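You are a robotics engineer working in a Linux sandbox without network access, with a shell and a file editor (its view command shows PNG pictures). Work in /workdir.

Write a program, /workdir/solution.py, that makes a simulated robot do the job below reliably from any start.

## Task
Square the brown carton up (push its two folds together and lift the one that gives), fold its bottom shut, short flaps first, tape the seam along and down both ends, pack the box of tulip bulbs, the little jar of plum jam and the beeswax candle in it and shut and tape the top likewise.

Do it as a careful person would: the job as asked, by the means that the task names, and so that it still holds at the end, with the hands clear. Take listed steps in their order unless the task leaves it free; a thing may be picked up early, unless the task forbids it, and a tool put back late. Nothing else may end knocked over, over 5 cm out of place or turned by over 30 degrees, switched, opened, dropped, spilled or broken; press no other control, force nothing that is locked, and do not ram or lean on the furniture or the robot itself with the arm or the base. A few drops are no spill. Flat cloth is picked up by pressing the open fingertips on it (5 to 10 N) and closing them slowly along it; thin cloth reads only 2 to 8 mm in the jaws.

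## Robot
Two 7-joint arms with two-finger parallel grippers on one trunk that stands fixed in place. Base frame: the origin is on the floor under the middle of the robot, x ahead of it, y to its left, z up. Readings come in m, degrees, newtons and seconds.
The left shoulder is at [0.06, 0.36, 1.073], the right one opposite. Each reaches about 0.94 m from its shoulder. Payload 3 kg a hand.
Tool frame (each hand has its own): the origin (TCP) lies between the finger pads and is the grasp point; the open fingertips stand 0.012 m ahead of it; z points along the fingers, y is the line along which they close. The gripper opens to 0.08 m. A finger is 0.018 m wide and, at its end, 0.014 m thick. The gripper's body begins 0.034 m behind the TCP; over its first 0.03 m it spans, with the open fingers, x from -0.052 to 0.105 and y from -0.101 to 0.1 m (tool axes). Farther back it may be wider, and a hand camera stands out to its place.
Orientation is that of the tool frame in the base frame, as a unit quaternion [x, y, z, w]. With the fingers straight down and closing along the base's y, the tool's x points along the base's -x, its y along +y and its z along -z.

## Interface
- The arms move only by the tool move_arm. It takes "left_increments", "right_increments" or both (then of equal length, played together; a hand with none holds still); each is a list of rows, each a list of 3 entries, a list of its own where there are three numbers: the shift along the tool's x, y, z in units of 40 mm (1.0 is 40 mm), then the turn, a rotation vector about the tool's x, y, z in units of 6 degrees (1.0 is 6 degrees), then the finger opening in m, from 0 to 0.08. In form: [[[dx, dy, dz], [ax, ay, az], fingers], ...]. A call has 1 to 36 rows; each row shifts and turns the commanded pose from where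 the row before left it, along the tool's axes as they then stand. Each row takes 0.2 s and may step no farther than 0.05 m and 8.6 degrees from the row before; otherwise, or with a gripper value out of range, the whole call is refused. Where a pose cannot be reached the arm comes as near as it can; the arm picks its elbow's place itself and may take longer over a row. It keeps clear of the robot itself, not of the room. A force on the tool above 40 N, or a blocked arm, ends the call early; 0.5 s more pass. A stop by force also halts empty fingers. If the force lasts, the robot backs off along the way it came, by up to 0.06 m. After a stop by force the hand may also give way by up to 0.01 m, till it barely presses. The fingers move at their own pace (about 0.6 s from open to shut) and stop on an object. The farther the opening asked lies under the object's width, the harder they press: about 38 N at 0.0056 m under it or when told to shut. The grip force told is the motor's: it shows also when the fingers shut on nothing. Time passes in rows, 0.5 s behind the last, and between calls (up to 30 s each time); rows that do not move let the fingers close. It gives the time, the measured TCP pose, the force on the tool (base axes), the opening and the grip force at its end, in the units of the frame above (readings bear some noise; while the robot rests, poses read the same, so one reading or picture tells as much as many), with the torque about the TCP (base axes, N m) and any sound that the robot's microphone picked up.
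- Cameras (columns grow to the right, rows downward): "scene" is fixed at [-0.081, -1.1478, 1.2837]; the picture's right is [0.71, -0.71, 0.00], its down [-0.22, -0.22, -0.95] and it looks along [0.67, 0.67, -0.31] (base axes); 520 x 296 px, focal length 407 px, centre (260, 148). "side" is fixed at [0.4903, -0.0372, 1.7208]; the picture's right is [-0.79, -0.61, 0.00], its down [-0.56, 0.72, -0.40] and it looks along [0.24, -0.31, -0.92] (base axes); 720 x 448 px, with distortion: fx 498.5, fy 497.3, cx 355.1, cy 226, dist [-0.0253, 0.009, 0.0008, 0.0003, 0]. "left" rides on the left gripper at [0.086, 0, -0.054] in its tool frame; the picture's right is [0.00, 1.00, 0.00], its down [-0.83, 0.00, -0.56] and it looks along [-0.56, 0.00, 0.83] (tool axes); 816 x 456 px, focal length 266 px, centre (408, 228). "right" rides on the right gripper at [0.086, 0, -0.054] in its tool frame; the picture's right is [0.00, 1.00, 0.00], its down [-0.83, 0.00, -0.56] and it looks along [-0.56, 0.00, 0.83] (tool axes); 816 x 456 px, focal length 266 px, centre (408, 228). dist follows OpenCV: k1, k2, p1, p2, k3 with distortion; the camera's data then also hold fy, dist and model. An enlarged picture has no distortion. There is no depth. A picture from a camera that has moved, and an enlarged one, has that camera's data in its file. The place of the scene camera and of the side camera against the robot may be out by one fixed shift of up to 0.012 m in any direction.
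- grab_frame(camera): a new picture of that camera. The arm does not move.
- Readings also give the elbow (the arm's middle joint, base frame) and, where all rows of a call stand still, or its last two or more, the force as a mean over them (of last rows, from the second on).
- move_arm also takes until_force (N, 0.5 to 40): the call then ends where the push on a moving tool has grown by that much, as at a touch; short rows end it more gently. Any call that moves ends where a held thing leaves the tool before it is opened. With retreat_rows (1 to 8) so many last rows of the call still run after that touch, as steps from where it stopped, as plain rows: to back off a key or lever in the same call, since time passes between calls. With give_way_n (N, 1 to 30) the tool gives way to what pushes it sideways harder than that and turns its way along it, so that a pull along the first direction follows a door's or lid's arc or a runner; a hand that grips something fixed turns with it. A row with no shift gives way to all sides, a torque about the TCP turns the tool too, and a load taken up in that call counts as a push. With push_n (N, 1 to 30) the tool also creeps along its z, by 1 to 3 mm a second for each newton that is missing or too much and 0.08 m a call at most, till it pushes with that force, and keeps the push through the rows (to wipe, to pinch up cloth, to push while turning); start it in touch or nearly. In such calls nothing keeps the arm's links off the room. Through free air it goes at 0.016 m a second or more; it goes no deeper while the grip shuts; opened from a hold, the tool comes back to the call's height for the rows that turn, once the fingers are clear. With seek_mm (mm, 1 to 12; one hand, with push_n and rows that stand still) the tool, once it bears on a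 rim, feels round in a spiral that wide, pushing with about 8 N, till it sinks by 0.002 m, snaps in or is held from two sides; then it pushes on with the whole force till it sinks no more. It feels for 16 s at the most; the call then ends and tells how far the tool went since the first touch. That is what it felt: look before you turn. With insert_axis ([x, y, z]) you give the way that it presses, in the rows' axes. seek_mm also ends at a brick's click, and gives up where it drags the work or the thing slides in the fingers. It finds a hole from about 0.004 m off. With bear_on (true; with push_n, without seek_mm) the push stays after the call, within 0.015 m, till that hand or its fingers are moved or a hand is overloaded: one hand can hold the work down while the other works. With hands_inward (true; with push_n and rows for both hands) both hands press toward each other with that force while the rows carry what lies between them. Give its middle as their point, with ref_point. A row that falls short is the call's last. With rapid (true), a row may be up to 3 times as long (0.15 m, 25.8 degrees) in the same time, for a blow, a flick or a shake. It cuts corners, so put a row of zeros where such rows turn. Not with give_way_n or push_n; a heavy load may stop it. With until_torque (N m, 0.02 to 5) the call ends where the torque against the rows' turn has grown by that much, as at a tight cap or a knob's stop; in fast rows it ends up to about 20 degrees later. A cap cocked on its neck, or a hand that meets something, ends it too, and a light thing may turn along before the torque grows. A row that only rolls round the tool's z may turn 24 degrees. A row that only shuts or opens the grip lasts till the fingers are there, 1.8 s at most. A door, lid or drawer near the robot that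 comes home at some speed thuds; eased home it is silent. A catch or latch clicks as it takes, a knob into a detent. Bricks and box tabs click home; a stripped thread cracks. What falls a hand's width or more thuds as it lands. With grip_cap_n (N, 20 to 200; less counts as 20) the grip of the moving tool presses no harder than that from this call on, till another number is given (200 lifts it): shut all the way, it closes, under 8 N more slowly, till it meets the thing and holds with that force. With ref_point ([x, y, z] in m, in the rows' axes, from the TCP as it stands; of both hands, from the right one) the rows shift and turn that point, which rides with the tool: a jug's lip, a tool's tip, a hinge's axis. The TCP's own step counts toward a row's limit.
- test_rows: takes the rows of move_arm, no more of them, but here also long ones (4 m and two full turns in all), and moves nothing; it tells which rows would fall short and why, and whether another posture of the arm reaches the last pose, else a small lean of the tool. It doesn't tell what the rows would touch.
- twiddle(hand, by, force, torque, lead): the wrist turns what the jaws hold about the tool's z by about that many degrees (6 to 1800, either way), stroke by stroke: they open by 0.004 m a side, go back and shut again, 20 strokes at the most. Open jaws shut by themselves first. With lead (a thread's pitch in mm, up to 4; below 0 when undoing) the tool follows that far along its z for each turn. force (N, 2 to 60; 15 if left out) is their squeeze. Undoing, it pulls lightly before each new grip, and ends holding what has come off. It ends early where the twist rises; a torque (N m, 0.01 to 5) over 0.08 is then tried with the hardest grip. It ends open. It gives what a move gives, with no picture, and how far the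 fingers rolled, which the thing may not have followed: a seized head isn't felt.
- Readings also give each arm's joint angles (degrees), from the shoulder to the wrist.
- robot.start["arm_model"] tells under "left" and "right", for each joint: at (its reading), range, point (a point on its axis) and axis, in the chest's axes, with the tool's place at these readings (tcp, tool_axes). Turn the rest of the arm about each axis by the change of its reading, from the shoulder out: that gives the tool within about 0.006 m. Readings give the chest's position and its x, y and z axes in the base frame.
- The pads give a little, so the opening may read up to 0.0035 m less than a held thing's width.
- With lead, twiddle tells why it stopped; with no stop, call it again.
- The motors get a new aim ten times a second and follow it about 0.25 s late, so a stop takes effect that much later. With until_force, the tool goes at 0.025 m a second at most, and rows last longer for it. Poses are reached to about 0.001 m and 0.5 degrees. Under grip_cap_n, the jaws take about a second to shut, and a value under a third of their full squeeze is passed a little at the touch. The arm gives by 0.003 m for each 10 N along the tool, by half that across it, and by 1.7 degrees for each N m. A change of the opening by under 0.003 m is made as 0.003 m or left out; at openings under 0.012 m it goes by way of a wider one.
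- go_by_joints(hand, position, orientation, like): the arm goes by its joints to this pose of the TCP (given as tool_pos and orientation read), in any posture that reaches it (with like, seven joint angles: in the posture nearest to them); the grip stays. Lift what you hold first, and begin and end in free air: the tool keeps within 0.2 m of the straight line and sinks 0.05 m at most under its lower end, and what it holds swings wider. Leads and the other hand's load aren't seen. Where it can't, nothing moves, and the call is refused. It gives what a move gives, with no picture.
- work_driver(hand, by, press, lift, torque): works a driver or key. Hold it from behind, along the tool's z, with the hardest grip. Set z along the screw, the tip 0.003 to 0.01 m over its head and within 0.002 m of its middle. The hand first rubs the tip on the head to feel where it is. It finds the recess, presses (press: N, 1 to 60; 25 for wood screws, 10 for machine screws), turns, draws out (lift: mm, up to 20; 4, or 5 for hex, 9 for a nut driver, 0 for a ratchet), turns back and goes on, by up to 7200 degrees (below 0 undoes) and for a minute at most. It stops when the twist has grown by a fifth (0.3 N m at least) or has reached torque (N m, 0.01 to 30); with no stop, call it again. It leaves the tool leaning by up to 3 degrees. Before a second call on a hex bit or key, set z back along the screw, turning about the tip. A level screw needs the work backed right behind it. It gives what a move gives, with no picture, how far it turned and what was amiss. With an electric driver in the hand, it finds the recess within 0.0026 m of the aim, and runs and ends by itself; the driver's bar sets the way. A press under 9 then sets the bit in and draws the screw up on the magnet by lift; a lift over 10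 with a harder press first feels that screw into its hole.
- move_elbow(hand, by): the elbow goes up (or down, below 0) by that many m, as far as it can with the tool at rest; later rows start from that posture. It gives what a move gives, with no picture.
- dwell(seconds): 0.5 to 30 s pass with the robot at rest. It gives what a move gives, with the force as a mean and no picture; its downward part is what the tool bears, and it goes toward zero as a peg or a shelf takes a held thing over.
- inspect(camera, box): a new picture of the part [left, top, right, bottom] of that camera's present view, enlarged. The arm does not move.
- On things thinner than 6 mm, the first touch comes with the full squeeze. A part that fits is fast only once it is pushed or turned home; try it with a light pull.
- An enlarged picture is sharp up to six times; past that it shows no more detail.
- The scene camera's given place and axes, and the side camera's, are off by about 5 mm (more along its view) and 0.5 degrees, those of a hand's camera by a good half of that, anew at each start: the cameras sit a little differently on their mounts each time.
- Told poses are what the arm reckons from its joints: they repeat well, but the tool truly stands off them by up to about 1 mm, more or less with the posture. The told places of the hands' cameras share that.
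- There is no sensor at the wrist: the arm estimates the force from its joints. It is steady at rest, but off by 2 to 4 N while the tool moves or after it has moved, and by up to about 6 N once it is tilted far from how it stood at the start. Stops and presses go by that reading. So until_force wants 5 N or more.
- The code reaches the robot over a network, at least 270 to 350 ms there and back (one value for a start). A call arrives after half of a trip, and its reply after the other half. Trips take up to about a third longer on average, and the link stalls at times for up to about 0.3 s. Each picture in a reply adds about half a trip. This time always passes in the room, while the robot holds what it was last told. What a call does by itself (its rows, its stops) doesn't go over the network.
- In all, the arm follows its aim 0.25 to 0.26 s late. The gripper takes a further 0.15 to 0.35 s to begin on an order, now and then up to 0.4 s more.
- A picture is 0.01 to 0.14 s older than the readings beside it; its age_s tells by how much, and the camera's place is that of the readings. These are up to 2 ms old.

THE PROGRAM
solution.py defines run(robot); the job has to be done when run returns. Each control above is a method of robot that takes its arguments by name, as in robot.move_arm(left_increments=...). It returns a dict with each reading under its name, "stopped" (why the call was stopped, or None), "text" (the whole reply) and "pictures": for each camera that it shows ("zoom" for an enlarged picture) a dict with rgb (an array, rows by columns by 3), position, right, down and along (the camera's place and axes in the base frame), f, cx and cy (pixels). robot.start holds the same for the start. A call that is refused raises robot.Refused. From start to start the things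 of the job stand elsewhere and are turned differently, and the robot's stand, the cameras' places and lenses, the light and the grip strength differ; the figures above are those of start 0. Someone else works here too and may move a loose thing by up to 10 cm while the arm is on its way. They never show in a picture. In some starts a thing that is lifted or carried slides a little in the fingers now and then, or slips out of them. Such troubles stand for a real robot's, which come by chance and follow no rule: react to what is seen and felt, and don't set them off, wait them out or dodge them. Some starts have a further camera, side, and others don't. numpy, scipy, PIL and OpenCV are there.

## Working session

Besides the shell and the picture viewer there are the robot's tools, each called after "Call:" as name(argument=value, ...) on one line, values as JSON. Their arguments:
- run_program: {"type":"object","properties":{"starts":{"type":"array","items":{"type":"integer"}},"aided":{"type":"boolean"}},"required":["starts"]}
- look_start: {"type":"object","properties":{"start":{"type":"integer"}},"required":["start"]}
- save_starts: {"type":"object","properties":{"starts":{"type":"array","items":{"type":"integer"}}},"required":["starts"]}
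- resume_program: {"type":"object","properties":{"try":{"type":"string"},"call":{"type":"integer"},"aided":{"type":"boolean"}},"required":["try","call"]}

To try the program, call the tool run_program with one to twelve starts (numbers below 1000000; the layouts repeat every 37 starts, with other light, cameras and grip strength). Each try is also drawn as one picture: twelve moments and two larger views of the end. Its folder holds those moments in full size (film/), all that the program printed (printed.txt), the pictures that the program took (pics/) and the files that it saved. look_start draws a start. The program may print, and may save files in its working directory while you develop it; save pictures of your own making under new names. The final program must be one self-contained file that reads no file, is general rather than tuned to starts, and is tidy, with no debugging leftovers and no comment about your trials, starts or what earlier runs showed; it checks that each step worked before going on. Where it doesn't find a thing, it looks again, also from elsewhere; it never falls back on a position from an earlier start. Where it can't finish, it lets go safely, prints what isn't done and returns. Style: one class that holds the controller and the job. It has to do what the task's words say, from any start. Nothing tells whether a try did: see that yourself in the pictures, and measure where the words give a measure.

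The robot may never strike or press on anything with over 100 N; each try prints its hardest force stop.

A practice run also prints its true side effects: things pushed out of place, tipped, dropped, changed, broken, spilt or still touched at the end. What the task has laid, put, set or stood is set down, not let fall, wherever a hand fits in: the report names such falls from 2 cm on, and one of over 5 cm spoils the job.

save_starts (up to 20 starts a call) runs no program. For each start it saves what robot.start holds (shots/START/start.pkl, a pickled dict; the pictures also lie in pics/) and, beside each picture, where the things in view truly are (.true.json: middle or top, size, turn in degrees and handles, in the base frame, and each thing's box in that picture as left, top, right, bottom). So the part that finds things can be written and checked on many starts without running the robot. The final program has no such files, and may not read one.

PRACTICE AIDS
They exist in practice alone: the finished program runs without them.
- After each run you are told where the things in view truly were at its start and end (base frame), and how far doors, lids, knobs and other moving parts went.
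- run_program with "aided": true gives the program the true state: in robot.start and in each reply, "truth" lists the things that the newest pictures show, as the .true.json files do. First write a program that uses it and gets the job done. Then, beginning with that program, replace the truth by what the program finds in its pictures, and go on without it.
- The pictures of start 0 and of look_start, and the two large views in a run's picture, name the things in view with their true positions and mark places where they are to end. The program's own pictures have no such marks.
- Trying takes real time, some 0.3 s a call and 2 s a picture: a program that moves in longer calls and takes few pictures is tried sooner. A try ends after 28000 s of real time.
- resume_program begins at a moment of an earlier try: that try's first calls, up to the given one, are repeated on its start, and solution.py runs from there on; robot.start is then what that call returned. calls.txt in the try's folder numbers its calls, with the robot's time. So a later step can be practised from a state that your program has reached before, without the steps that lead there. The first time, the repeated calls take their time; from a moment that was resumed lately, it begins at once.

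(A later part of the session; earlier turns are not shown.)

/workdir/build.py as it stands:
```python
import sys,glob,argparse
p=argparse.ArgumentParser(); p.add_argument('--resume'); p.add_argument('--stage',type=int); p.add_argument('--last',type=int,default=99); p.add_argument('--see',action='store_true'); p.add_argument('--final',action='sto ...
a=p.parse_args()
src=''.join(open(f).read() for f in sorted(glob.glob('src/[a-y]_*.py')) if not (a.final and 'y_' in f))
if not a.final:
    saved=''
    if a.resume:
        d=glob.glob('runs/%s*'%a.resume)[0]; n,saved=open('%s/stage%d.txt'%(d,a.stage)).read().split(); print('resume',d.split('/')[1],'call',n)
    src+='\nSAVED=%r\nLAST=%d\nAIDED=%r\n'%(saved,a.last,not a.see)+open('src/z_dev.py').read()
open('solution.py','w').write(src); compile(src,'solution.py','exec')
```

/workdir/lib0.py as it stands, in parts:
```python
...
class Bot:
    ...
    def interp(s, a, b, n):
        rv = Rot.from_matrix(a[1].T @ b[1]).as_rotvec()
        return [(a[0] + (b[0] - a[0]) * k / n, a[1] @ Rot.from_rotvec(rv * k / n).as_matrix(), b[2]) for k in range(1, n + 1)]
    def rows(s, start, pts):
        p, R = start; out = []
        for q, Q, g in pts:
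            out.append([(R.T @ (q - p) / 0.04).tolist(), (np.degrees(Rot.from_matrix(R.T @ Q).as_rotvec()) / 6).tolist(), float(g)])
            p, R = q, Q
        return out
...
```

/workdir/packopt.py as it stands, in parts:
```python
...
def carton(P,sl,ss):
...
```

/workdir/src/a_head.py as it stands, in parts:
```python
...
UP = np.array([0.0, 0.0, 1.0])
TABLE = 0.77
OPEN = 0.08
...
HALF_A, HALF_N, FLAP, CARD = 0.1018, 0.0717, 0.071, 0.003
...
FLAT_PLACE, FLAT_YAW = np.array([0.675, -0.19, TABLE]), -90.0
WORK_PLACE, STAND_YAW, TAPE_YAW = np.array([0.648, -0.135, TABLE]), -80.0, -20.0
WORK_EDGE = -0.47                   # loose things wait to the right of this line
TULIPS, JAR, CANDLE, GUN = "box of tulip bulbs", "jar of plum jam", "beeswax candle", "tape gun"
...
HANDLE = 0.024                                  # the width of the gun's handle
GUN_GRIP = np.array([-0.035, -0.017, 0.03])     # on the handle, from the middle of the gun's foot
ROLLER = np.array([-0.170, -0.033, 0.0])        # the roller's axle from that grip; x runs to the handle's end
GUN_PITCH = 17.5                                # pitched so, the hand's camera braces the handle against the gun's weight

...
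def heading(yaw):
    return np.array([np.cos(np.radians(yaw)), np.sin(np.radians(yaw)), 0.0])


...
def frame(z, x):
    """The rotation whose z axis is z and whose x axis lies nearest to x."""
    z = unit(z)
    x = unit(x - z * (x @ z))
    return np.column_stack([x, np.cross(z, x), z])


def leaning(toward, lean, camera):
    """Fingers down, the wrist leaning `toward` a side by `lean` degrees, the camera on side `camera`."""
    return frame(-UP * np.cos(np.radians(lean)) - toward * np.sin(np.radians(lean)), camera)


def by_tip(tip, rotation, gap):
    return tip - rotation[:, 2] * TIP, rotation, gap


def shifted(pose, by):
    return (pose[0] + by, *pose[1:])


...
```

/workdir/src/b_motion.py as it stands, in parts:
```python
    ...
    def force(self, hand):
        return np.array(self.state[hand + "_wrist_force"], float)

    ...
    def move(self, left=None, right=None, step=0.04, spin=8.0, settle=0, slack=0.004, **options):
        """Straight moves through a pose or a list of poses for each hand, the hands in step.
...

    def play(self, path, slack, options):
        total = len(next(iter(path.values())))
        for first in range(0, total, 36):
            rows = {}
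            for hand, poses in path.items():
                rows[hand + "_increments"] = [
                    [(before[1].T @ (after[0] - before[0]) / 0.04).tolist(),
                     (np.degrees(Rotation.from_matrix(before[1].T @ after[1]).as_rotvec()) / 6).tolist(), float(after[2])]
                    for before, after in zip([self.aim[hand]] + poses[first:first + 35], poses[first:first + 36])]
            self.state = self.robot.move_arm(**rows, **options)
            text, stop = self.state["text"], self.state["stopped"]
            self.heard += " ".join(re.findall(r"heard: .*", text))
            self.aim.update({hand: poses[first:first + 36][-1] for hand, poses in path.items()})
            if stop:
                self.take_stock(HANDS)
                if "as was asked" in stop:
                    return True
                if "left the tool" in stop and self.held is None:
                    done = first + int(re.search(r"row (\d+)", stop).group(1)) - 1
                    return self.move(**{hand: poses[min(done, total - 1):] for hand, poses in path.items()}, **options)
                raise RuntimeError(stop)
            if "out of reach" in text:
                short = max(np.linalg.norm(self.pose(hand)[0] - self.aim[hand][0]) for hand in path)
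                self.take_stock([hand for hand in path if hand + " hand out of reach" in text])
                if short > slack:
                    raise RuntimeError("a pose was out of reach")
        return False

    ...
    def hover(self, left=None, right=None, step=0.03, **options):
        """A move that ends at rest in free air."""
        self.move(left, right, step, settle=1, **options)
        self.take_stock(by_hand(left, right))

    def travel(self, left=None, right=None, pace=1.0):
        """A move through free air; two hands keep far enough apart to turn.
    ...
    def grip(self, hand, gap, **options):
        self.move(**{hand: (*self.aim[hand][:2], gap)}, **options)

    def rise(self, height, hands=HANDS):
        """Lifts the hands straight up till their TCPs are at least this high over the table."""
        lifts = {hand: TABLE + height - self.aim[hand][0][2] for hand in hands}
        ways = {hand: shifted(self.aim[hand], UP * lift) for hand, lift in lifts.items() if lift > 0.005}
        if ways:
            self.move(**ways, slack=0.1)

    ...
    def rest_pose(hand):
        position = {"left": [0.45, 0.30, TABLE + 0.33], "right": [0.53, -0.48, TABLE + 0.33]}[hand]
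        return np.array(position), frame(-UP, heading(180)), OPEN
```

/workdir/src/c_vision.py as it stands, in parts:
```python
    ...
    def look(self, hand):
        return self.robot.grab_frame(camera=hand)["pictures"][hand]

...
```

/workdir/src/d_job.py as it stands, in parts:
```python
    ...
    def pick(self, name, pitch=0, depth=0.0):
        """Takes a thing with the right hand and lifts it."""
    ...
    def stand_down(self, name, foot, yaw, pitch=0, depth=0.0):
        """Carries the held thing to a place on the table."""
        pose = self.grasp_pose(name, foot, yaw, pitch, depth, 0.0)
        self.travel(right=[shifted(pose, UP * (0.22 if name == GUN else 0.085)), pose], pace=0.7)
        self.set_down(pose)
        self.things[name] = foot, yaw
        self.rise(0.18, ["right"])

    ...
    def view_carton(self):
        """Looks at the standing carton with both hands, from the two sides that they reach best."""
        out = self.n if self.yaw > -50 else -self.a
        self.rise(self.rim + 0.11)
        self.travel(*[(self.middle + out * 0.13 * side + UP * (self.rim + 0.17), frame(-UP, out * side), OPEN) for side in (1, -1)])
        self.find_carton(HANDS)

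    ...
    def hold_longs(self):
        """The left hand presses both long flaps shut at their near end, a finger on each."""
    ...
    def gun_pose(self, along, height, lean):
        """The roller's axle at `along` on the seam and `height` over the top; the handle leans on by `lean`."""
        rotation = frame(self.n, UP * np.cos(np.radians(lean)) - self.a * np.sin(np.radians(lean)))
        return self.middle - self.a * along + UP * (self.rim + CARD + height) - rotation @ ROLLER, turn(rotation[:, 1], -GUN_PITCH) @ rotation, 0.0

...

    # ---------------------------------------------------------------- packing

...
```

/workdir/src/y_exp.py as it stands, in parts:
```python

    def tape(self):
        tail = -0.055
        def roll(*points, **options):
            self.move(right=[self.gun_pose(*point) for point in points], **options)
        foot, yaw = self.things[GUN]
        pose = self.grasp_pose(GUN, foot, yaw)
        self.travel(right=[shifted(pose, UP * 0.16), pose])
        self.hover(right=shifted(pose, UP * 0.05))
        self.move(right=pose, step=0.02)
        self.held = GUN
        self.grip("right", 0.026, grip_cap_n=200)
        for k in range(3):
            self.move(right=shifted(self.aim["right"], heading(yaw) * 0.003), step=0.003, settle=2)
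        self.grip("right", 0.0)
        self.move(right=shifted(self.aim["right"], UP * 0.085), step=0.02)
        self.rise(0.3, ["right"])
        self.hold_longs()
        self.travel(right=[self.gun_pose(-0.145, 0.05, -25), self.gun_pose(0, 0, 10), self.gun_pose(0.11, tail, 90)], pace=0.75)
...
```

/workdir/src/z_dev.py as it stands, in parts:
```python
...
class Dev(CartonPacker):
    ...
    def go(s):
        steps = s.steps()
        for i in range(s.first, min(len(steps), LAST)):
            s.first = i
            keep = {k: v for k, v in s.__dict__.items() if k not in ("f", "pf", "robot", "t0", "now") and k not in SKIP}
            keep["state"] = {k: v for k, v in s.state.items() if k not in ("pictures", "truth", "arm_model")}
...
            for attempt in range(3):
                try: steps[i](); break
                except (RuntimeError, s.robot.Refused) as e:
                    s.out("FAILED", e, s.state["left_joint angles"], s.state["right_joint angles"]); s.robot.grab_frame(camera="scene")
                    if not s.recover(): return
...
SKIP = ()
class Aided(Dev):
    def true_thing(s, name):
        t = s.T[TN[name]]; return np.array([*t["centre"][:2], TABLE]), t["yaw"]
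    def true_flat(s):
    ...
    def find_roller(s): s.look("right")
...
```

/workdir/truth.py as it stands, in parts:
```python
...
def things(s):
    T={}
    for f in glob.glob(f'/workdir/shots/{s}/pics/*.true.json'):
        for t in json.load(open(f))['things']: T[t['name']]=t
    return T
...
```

```bash
cd /workdir && rm src/y_exp.py && python3 - <<'E'
p='src/a_head.py'; s=open(p).read()
s=s.replace('np.array([0.648, -0.135, TABLE]), -80.0, -20.0','np.array([0.624, -0.15, TABLE]), -80.0, -20.0')
s=s.replace('''GUN_GRIP = np.array([-0.035, -0.017, 0.03])     # on the handle, from the middle of the gun's foot''','''GUN_GRIP = np.array([-0.030, -0.017, 0.03])     # on the handle next to the roll, from the middle of the gun's foot''')
s=s.replace('''ROLLER = np.array([-0.170, -0.033, 0.0])  ''','''ROLLER = np.array([-0.171, -0.033, 0.0])  ''')
s=s.replace('''GUN_PITCH =''','''ROLLER_RADIUS, TAIL = 0.012, 0.052              # the tape goes this far down the ends
GUN_PITCH =''')
open(p,'w').write(s)

p='src/b_motion.py'; s=open(p).read()
s=s.replace('''            rows = {}
            for hand, poses in path.items():
                rows[hand + "_increments"] = [
                    [(before[1].T @ (after[0] - before[0]) / 0.04).tolist(),
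                     (np.degrees(Rotation.from_matrix(before[1].T @ after[1]).as_rotvec()) / 6).tolist(), float(after[2])]
                    for before, after in zip([self.aim[hand]] + poses[first:first + 35], poses[first:first + 36])]
''','''            rows = {hand + "_increments": self.rows(hand, poses[first:first + 36]) for hand, poses in path.items()}
''')
s=s.replace('''    def play(self''','''    def rows(self, hand, poses):
        return [[(before[1].T @ (after[0] - before[0]) / 0.04).tolist(),
                 (np.degrees(Rotation.from_matrix(before[1].T @ after[1]).as_rotvec()) / 6).tolist(), float(after[2])]
                for before, after in zip([self.aim[hand]] + poses, poses)]

    def in_reach(self, hand, poses):
        return "fall short" not in self.robot.test_rows(**{hand + "_increments": self.rows(hand, poses)})["text"]

    def play(self''')
open(p,'w').write(s)

p='src/d_job.py'; s=open(p).read()
s=s.replace('''            self.hover(right=shifted(pose, UP * 0.05))
            self.move(right=pose, step=0.02)
            self.grip(''','''            back = -heading(yaw) * 0.008 * (name == GUN)
            self.hover(right=shifted(pose, back + UP * 0.05))
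            self.move(right=shifted(pose, back), step=0.02)
            if name == GUN:             # a finger is slid up to the roll, which then braces the grip
                self.grip("right", HANDLE + 0.003)
                self.move(right=shifted(self.aim["right"], -1.5 * back), step=0.003, settle=1)
                self.things[GUN] = foot - 0.5 * back, yaw
            self.grip(''')
i=s.index('    def tape(self):'); j=s.index('    # ---------------------------------------------------------------- packing')
s=s[:i]+'''    def roll(self, *points, **options):
        self.move(right=[self.gun_pose(*point) for point in points], **options)
        if abs(self.gap("right") - HANDLE) > 0.004:
            raise RuntimeError("the tape gun is not fast in the fingers")

    def press_on_end(self, side, height, lean, force):
        """Feels for an end wall with the roller. Returns how far out its axle is when it presses with that force."""
        out = HALF_A + CARD / 2 + ROLLER_RADIUS + 0.005
        self.roll((side * out, height, lean), step=0.01, settle=5)
        free, gap, felt = self.force("right"), self.gap("right"), -4.0
        for _ in range(8):
            out -= 0.0005 * (force - felt)
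            self.roll((side * out, height, lean), step=0.003, settle=4)
            felt = max(0.0, (free - self.force("right")) @ self.a * side)
            if felt > force - 1 or (felt > 3 and self.gap("right") > gap + 0.0004):
                return out
        raise RuntimeError("the roller did not find the carton's end")

    def steepest(self, side, leans):
        """The first of these leans at which the arm reaches along that end. Steep, the grip bears the most."""
        for lean in leans:
            way = [(0, 0.02, 10), (side * 0.1, 0.02, 10 + side * 30), (side * 0.113, 0.01, lean), (side * 0.122, -TAIL, lean)]
            if self.in_reach("right", [self.gun_pose(*point) for point in way]):
                return lean
        raise RuntimeError("the carton's ends are out of the tape gun's reach")

    def tape(self):
        """Tapes up the far end, along the seam and down the near end, while the left hand holds the carton."""
        def corner(side, out, angle, lean):
            radius = np.interp(angle, [0, 90], [out - HALF_A - CARD / 2, 0.0095])
            return side * (HALF_A + CARD / 2 + radius * np.cos(np.radians(angle))), radius * np.sin(np.radians(angle)), lean

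        def beside_seam(height):
            return by_tip(self.middle + self.n * 0.058 + UP * (self.rim + CARD + 0.005 + height), leaning(self.n, 32, self.n), OPEN)

        self.pick(GUN)
        self.rise(0.3, ["right"])
        self.hold_longs()
        self.travel(right=[self.gun_pose(-0.14, 0.05, -25), self.gun_pose(0, 0, 10), self.gun_pose(0.11, -TAIL, 60)], pace=0.75)
        self.find_roller()
        far = self.steepest(-1, range(-48, -20, 4))
        self.roll((-0.125, 0.02, far), step=0.02, spin=5)
        self.heard = ""
        out = self.press_on_end(-1, -TAIL, far, 6.5)
        self.roll((-out, -TAIL + 0.02, far), step=0.004, settle=1)
        if "rip" not in self.heard:
            raise RuntimeError("the tape did not stick")
        self.roll(*[corner(-1, out, angle, far) for angle in (0, 20, 40, 60)], corner(-1, out, 90, far + 12), step=0.004, spin=4)
        self.roll((-0.095, 0.0095, -20), (-0.08, 0.009, -10), (-0.05, 0.009, -5), step=0.005, spin=4, settle=2)
        lifted = shifted(self.aim["left"], UP * 0.07 - self.a * 0.02)
        self.move(left=lifted, step=0.015)
        self.move(left=shifted(lifted, self.n * 0.15))
        self.travel(left=[shifted(beside_seam(0.06), self.n * 0.07), beside_seam(0)])
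        self.move(left=beside_seam(0.01), step=0.02)
        self.move(left=beside_seam(-0.007), step=0.004, settle=1)
        self.roll((0.0, 0.009, 10), (0.05, 0.009, 20), (0.095, 0.009, 30), step=0.008, settle=1)
        near = self.steepest(1, range(88, 60, -4))
        self.roll(*[corner(1, 0.113, angle, np.interp(angle, [0, 90], [near, 38])) for angle in (90, 60, 30, 0)], step=0.003, spin=5)
        out = self.press_on_end(1, -0.005, near, 7)
        self.roll((out, -TAIL, near), step=0.004, settle=2)
        lean = 48
        while "snap" not in self.heard and lean > 30:
            lean -= 4
            self.roll((out, -TAIL, lean), step=0.015, spin=4, settle=2)
        if "snap" not in self.heard:
            raise RuntimeError("the tape was not cut")
        self.roll((0.16, -TAIL, lean), step=0.008)
        self.move(shifted(self.aim["left"], UP * 0.1 + self.n * 0.08), self.gun_pose(0.17, 0.08, lean), step=0.02)
        self.roll((0.05, 0.15, 10))
        self.stand_down(GUN, *self.things[GUN])
        self.flaps = dict.fromkeys(self.flaps, 90.0)
        self.view_carton()

'''+s[j:]
s=s.replace('''        """The first of these leans at which the arm reaches along that end. Steep, the grip bears the most."""
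        for lean in leans:
            way = [(0, 0.02, 10), (side * 0.1''','''        """The first of these leans at which the arm reaches along that end. Steep, the grip bears the most."""
        for lean in leans:
            way = [(side * 0.1''')
open(p,'w').write(s)
p='src/z_dev.py'; s=open(p).read()
s=s.replace('''        s.out("=== end", s.calls)''','''        s.out("=== end", s.calls)
        s.travel(left=s.rest_pose("left"))
        for side in (1, -1):
            s.travel(right=(s.middle + s.a * 0.14 * side + UP * 0.2, frame(-UP, s.a * side), OPEN)); s.look("right")
        s.travel(right=s.rest_pose("right"))''')
open(p,'w').write(s)
E
python3 build.py
```

```text
(no output)
```

Call:
run_program(starts=[1], aided=true)

```text
start 1: the program crashed; ended at 294 s after 138 calls; force stops 0; side effects: pc carton back bottom is still touched; pc carton front bottom is still touched; pc gun is still touched; picture: runs/072_start1/film.png
truly, at the start (base frame, m): brown carton middle [0.708, -0.217, 0.772], turned -102.0 degrees; box of tulip bulbs middle [0.594, -0.022, 0.791], turned 125.0 degrees; brown carton inside top [0.667, -0.208, 0.843], turned -102.0 degrees; little jar of plum jam middle [0.716, -0.522, 0.804], turned -94.0 degrees; beeswax candle middle [0.737, -0.052, 0.797], turned -83.0 degrees; brown carton back bottom flap middle [0.597, -0.336, 0.781], turned to 0.0 degrees (shut 90.0, open 0.0); brown carton right bottom flap middle [0.595, -0.367, 0.774], turned to -0.0 degrees (shut 90.0, open 0.0); brown carton left bottom flap middle [0.636, -0.171, 0.778], turned to 0.0 degrees (shut 90.0, open 0.0); brown carton back wall middle [0.679, -0.353, 0.781], turned to 178.0 degrees (shut 90.0, open 0.0); brown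 carton front bottom flap middle [0.626, -0.199, 0.772], turned to 0.0 degrees (shut 90.0, open 0.0); brown carton left wall middle [0.714, -0.187, 0.778], turned to 2.0 degrees (shut 90.0, open 0.0); brown carton back top flap middle [0.761, -0.371, 0.781], turned to 0.0 degrees (shut 90.0, open 0.0)
truly, at the end (base frame, m): brown carton middle [0.59, -0.22, 0.889], turned -18.0 degrees; box of tulip bulbs middle [0.58, -0.53, 0.791], turned 90.0 degrees; brown carton inside top [0.613, -0.151, 0.931], turned -18.0 degrees; little jar of plum jam middle [0.716, -0.522, 0.804], turned -94.0 degrees; beeswax candle middle [0.811, -0.539, 0.797], turned -165.0 degrees; brown carton left bottom flap middle [0.552, -0.133, 0.933], turned to 90.0 degrees (shut 90.0, open 0.0); teal tape gun middle [0.85, -0.233, 1.097], turned 159.0 degrees; brown carton left wall middle [0.519, -0.12, 0.889], turned to 87.4 degrees (shut 90.0, open 0.0); brown carton front bottom flap middle [0.601, -0.186, 0.937], turned to 90.3 degrees (shut 90.0, open 0.0); brown carton back bottom flap middle [0.63, -0.119, 0.937], turned to 90.3 degrees (shut 90.0, open 0.0); brown carton back wall middle [0.641, -0.085, 0.889], turned to 92.6 degrees (shut 90.0, open 0.0); brown carton right bottom flap middle [0.679, -0.172, 0.933], turned to 90.0 degrees (shut 90.0, open 0.0); brown carton left top flap middle [0.519, -0.12, 0.809], turned to 0.0 degrees (shut 90.0, open 0.0); brown carton front top flap middle [0.59, -0.219, 0.805], turned to 1.4 degrees (shut 90.0, open 0.0); brown carton back top flap middle [0.641, -0.086, 0.805], turned to 1.2 degrees (shut 90.0, open 0.0); brown carton right wall middle [0.712, -0.184, 0.889], turned to 87.4 degrees (shut 90.0, open 0.0)
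truly, parts that move: brown carton back bottom flap turns from 90 (shut) to 0 (open) degrees: 0 at the start, -3.2 to 90.3 on the way, 90.3 at the end; brown carton right bottom flap turns from 90 (shut) to 0 (open) degrees: -0 at the start, -0 to 132.9 on the way, 90 at the end; brown carton left bottom flap turns from 90 (shut) to 0 (open) degrees: 0 at the start, 0 to 130.1 on the way, 90 at the end; brown carton back wall turns from 90 (shut) to 0 (open) degrees: 178 at the start, 45 to 178 on the way, 92.6 at the end; brown carton front bottom flap turns from 90 (shut) to 0 (open) degrees: 0 at the start, 0 to 90.5 on the way, 90.3 at the end; brown carton left wall turns from 90 (shut) to 0 (open) degrees: 2 at the start, 2 to 135 on the way, 87.4 at the end; brown carton back top flap turns from 90 (shut) to 0 (open) degrees: 0 at the start, -2.1 to 1.3 on the way, 1.2 at the end; brown carton left top flap turns from 90 (shut) to 0 (open) degrees: 0 at the start, 0 to 0 on the way, 0 at the end
Traceback (most recent call last):
  File "solution.py", line 978, in run
    (Aided if AIDED else Dev)(robot).go()
    ~~~~~~~~~~~~~~~~~~~~~~~~~~~~~~~~~~~^^
  File "solution.py", line 936, in go
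    try: steps[i](); break
         ~~~~~~~~^^
  File "solution.py", line 798, in tape
    far = self.steepest(-1, range(-48, -20, 4))
  File "solution.py", line 780, in steepest
    if self.in_reach("right", [self.gun_pose(*point) for point in way]):
       ~~~~~~~~~~~~~^^^^^^^^^^^^^^^^^^^^^^^^^^^^^^^^^^^^^^^^^^^^^^^^^^^
  File "solution.py", line 240, in in_reach
    return "fall short" not in self.robot.test_rows(**{hand + "_increments": self.rows(hand, poses)})["text"]
                               ~~~~~~~~~~~~~~~~~~~~^^^^^^^^^^^^^^^^^^^^^^^^^^^^^^^^^^^^^^^^^^^^^^^^^^
  File "solution.py", line 880, in call
    r = getattr(s.r, name)(**kw); s.d.note(name, kw, r); return r
                                  ~~~~~~~~^^^^^^^^^^^^^
  File "solution.py", line 924, in note
    things={k: [v[0].tolist(), float(v[1])] for k, v in s.things.items()}, tool=[r.get(h + "_tool_pos"), r.get(h + "_orientation"), r.get(h + "_finger_gap")],
                                                                                       ~~^~~~~~~~~~~~~
TypeError: unsupported operand type(s) for +: 'NoneType' and 'str'
```

```bash
cd /workdir && ./sm 072 3; ./lg - 's/ >> / /; s/HELD([^)]*)h([^)]*)//; s/ b\[.*//; s/ t\[.*//' 170 | grep -E 'roll|steep'
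```

```text
06:09
== runs/072_start1 === stage 7 tape call 122 real 243
                                  ~~~~~~~~^^^^^^^^^^^^^
  File "solution.py", line 924, in note
    things={k: [v[0].tolist(), float(v[1])] for k, v in s.things.items()}, tool=[r.get(h + "_tool_pos"), r.get(h + "_orientation"), r.get(h + "_finger_gap")],
                                                                                       ~~^~~~~~~~~~~~~
TypeError: unsupported operand type(s) for +: 'NoneType' and 'str'
#137 t-1 find_roller>look
```

```bash
cd /workdir && wc -l src/*.py && cat src/z_dev.py && cat build.py
```

```text
  144 src/a_head.py
  179 src/b_motion.py
   12 src/c_vision.py
  532 src/d_job.py
  107 src/z_dev.py
  974 total


# ======================= development harness =======================
import json, pickle, base64, traceback, time
class Proxy:
    def __init__(s, robot, dev): s.r = robot; s.d = dev; s.start = robot.start; s.Refused = robot.Refused
    def __getattr__(s, name):
        def call(**kw):
            r = getattr(s.r, name)(**kw); s.d.note(name, kw, r); return r
        return call
TN = {TULIPS: "box of tulip bulbs", JAR: "little jar of plum jam", CANDLE: "beeswax candle", GUN: "teal tape gun"}
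class Dev(CartonPacker):
    def __init__(s, robot):
        s.f = open("log.txt", "w"); s.pf = open("looks.jsonl", "w"); s.calls = 0; s.T = {}; s.tag = ""; s.first = 0; s.t0 = time.time()
        s.seen(robot.start)
        if SAVED:
            s.__dict__.update(pickle.loads(base64.b64decode(SAVED))); s.robot = Proxy(robot, s)
            if "left_tool_pos" in robot.start: s.state = robot.start
        else: CartonPacker.__init__(s, Proxy(robot, s))
    def out(s, *a): print(*a, file=s.f, flush=True)
    def seen(s, r):
        tr = r.get("truth") or []
        s.now = {t["name"]: t for t in (tr["things"] if isinstance(tr, dict) else tr)}; s.T.update(s.now)
    def summary(s):
        T = s.now; o = ""
        if "brown carton" in T: t = T["brown carton"]; o += "(%s) y%s t%s " % (" ".join("%.0f" % (1000 * x) for x in t["centre"]), t["yaw"], t["tilt"])
        g = lambda n: "%.0f" % T["brown carton " + n]["now"] if "brown carton " + n in T else "?"
        o += "w" + (g("left wall") if g("left wall") != "?" else g("right wall"))
        e = "top" if s.rim == RIM_UPRIGHT else "bottom"
        return o + " " + e[0] + "[" + " ".join(g("%s %s flap" % (k, e)) for k in ("left", "right", "front", "back")) + "]"
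    def note(s, name, kw, r):
        s.calls += 1; before = dict(s.T); s.seen(r)
        for k, t in s.now.items():
            if k in before and k != TN.get(s.held) and "carton " not in k and (k != "brown carton" or name != "move_arm" or "swing" in [f.name for f in traceback.extract_stack()]):
                d = np.linalg.norm(np.array(t["centre"]) - before[k]["centre"])
                if d > 0.012: s.out("JUMP", k, before[k]["centre"], before[k].get("yaw"), t["centre"], t.get("yaw"), t.get("tilt"))
        who = [f.name for f in traceback.extract_stack()[:-2] if f.name not in ("call", "play", "move", "run", "work", "<lambda>", "<module>", "go", "_run_code", "_run_module_as_main", "hover")][-2:]
        f = lambda v, k, n: " ".join(("%." + str(n) + "f") % (x * k) for x in v)
        o = "#%d t%.0f %s" % (s.calls, r.get("t", -1), ">".join(who))
        if name == "move_arm":
            for h in HANDS:
                if h + "_increments" in kw: o += " |%s p(%s) F(%s) g%.1f" % (h[0].upper(), f(r[h + "_tool_pos"], 1000, 0), f(r[h + "_wrist_force"], 1, 0), 1000 * r[h + "_finger_gap"])
            if r["stopped"]: o += " STOP " + str(r["stopped"])[11:90]
            ex = [l for l in r["text"].split("\n") if l and not l.startswith(("left_", "right_", "t:", "chest", "stopped in", "stops so far")) and "joints allow" not in l and "mean" not in l]
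            if ex: o += " TXT " + " / ".join(ex)[:200]
            if s.held and TN[s.held] in s.now:
                t = s.now[TN[s.held]]; Rm = Rotation.from_quat(r["right_orientation"]).as_matrix(); P = np.array(r["right_tool_pos"])
                o += " HELD(%s)" % f(Rm.T @ (np.array(t["centre"]) - P), 1000, 0) + ("h(%s)" % f(Rm.T @ (np.array(t["handles"][0]) - P), 1000, 0) if "handles" in t else "") + "t%s G%.0f T(%s)" % (t["tilt"], r["right_gripper_force"], f(Rm.T @ r["right_torque"], 1, 2))
            if s.now: o += " >> " + s.summary()
        elif "pictures" in r:
            h = kw.get("camera")
            print(json.dumps(dict(n=s.calls, who=who, cam=h, truth=s.now, rim=s.rim, held=s.held, flaps=s.flaps, middle=None if s.middle is None else s.middle.tolist(), yaw=s.yaw, wall=getattr(s, "wall", None),
                  things={k: [v[0].tolist(), float(v[1])] for k, v in s.things.items()}, tool=[r.get(h + "_tool_pos"), r.get(h + "_orientation"), r.get(h + "_finger_gap")],
                  position=np.array(next(iter(r["pictures"].values()))["position"]).tolist())), file=s.pf, flush=True)
        s.out(o)
    def go(s):
        steps = s.steps()
        for i in range(s.first, min(len(steps), LAST)):
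            s.first = i
            keep = {k: v for k, v in s.__dict__.items() if k not in ("f", "pf", "robot", "t0", "now") and k not in SKIP}
            keep["state"] = {k: v for k, v in s.state.items() if k not in ("pictures", "truth", "arm_model")}
            open("stage%d.txt" % i, "w").write("%d %s" % (s.calls, base64.b64encode(pickle.dumps(keep)).decode()))
            s.out("=== stage", i, steps[i].__name__, "call", s.calls, "real %.0f" % (time.time() - s.t0))
            for attempt in range(3):
                try: steps[i](); break
                except (RuntimeError, s.robot.Refused) as e:
                    s.out("FAILED", e, s.state["left_joint angles"], s.state["right_joint angles"]); s.robot.grab_frame(camera="scene")
                    if not s.recover(): return
        s.out("=== end", s.calls)
        s.travel(left=s.rest_pose("left"))
        for side in (1, -1):
            s.travel(right=(s.middle + s.a * 0.14 * side + UP * 0.2, frame(-UP, s.a * side), OPEN)); s.look("right")
        s.travel(right=s.rest_pose("right"))
SKIP = ()
class Aided(Dev):
    def true_thing(s, name):
        t = s.T[TN[name]]; return np.array([*t["centre"][:2], TABLE]), t["yaw"]
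    def true_flat(s):
        c = s.T["brown carton"]; s.yaw = c["yaw"]; s.middle = np.array([*c["centre"][:2], TABLE]) + 0.07 * heading(s.yaw)
    def find_all(s):
        for h in HANDS: s.look(h)
        s.things = {k: s.true_thing(k) for k in s.things or TN}
        if s.rim is None: s.true_flat()
    def find_thing(s, name):
        s.look("right"); old = s.things[name]; s.things[name] = s.true_thing(name); d = np.linalg.norm(old[0] - s.things[name][0])
        if name in (JAR, CANDLE): s.things[name] = (s.things[name][0], old[1])
        if name == TULIPS: s.things[name] = (s.things[name][0], old[1] + wrap(s.things[name][1] - old[1], 180))
        if d > 0.01: s.out("MOVED", name, d)
        return d
    def find_roller(s): s.look("right")
    def find_carton(s, hands):
        old = s.middle; s.true_carton(hands); d = np.linalg.norm(old - s.middle)
        if d > 0.015: s.out("MOVED carton", d)
        return d
    def true_carton(s, hands):
        for h in hands: s.look(h)
        if s.rim is None:
            s.true_flat(); s.wall = (s.now.get("brown carton left wall") or s.now["brown carton right wall"])["now"]; return
        e = "top" if s.rim == RIM_UPRIGHT else "bottom"
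        F = [s.T["brown carton %s %s flap" % (k, e)] for k in ("left", "right", "front", "back")]
        P = np.array([t["pivot"] for t in F]); s.middle = np.array([*P[:, :2].mean(0), TABLE]); d = P[3] - P[2]
        ax = np.array(F[2]["axis"]); s.yaw = s.yaw + wrap(np.degrees(np.arctan2(ax[1], ax[0])) - s.yaw, 180)
        for t, p in zip(F, P):
            d = p - s.middle; s.flaps[int(round((np.degrees(np.arctan2(d[1], d[0])) - s.yaw) / 90) % 4) * 90] = t["now"]
        
def run(robot):
    (Aided if AIDED else Dev)(robot).go()
import sys,glob,argparse
p=argparse.ArgumentParser(); p.add_argument('--resume'); p.add_argument('--stage',type=int); p.add_argument('--last',type=int,default=99); p.add_argument('--see',action='store_true'); p.add_argument('--final',action='store_true')
a=p.parse_args()
src=''.join(open(f).read() for f in sorted(glob.glob('src/[a-y]_*.py')) if not (a.final and 'y_' in f))
if not a.final:
    saved=''
    if a.resume:
        d=glob.glob('runs/%s*'%a.resume)[0]; n,saved=open('%s/stage%d.txt'%(d,a.stage)).read().split(); print('resume',d.split('/')[1],'call',n)
    src+='\nSAVED=%r\nLAST=%d\nAIDED=%r\n'%(saved,a.last,not a.see)+open('src/z_dev.py').read()
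open('solution.py','w').write(src); compile(src,'solution.py','exec')
```

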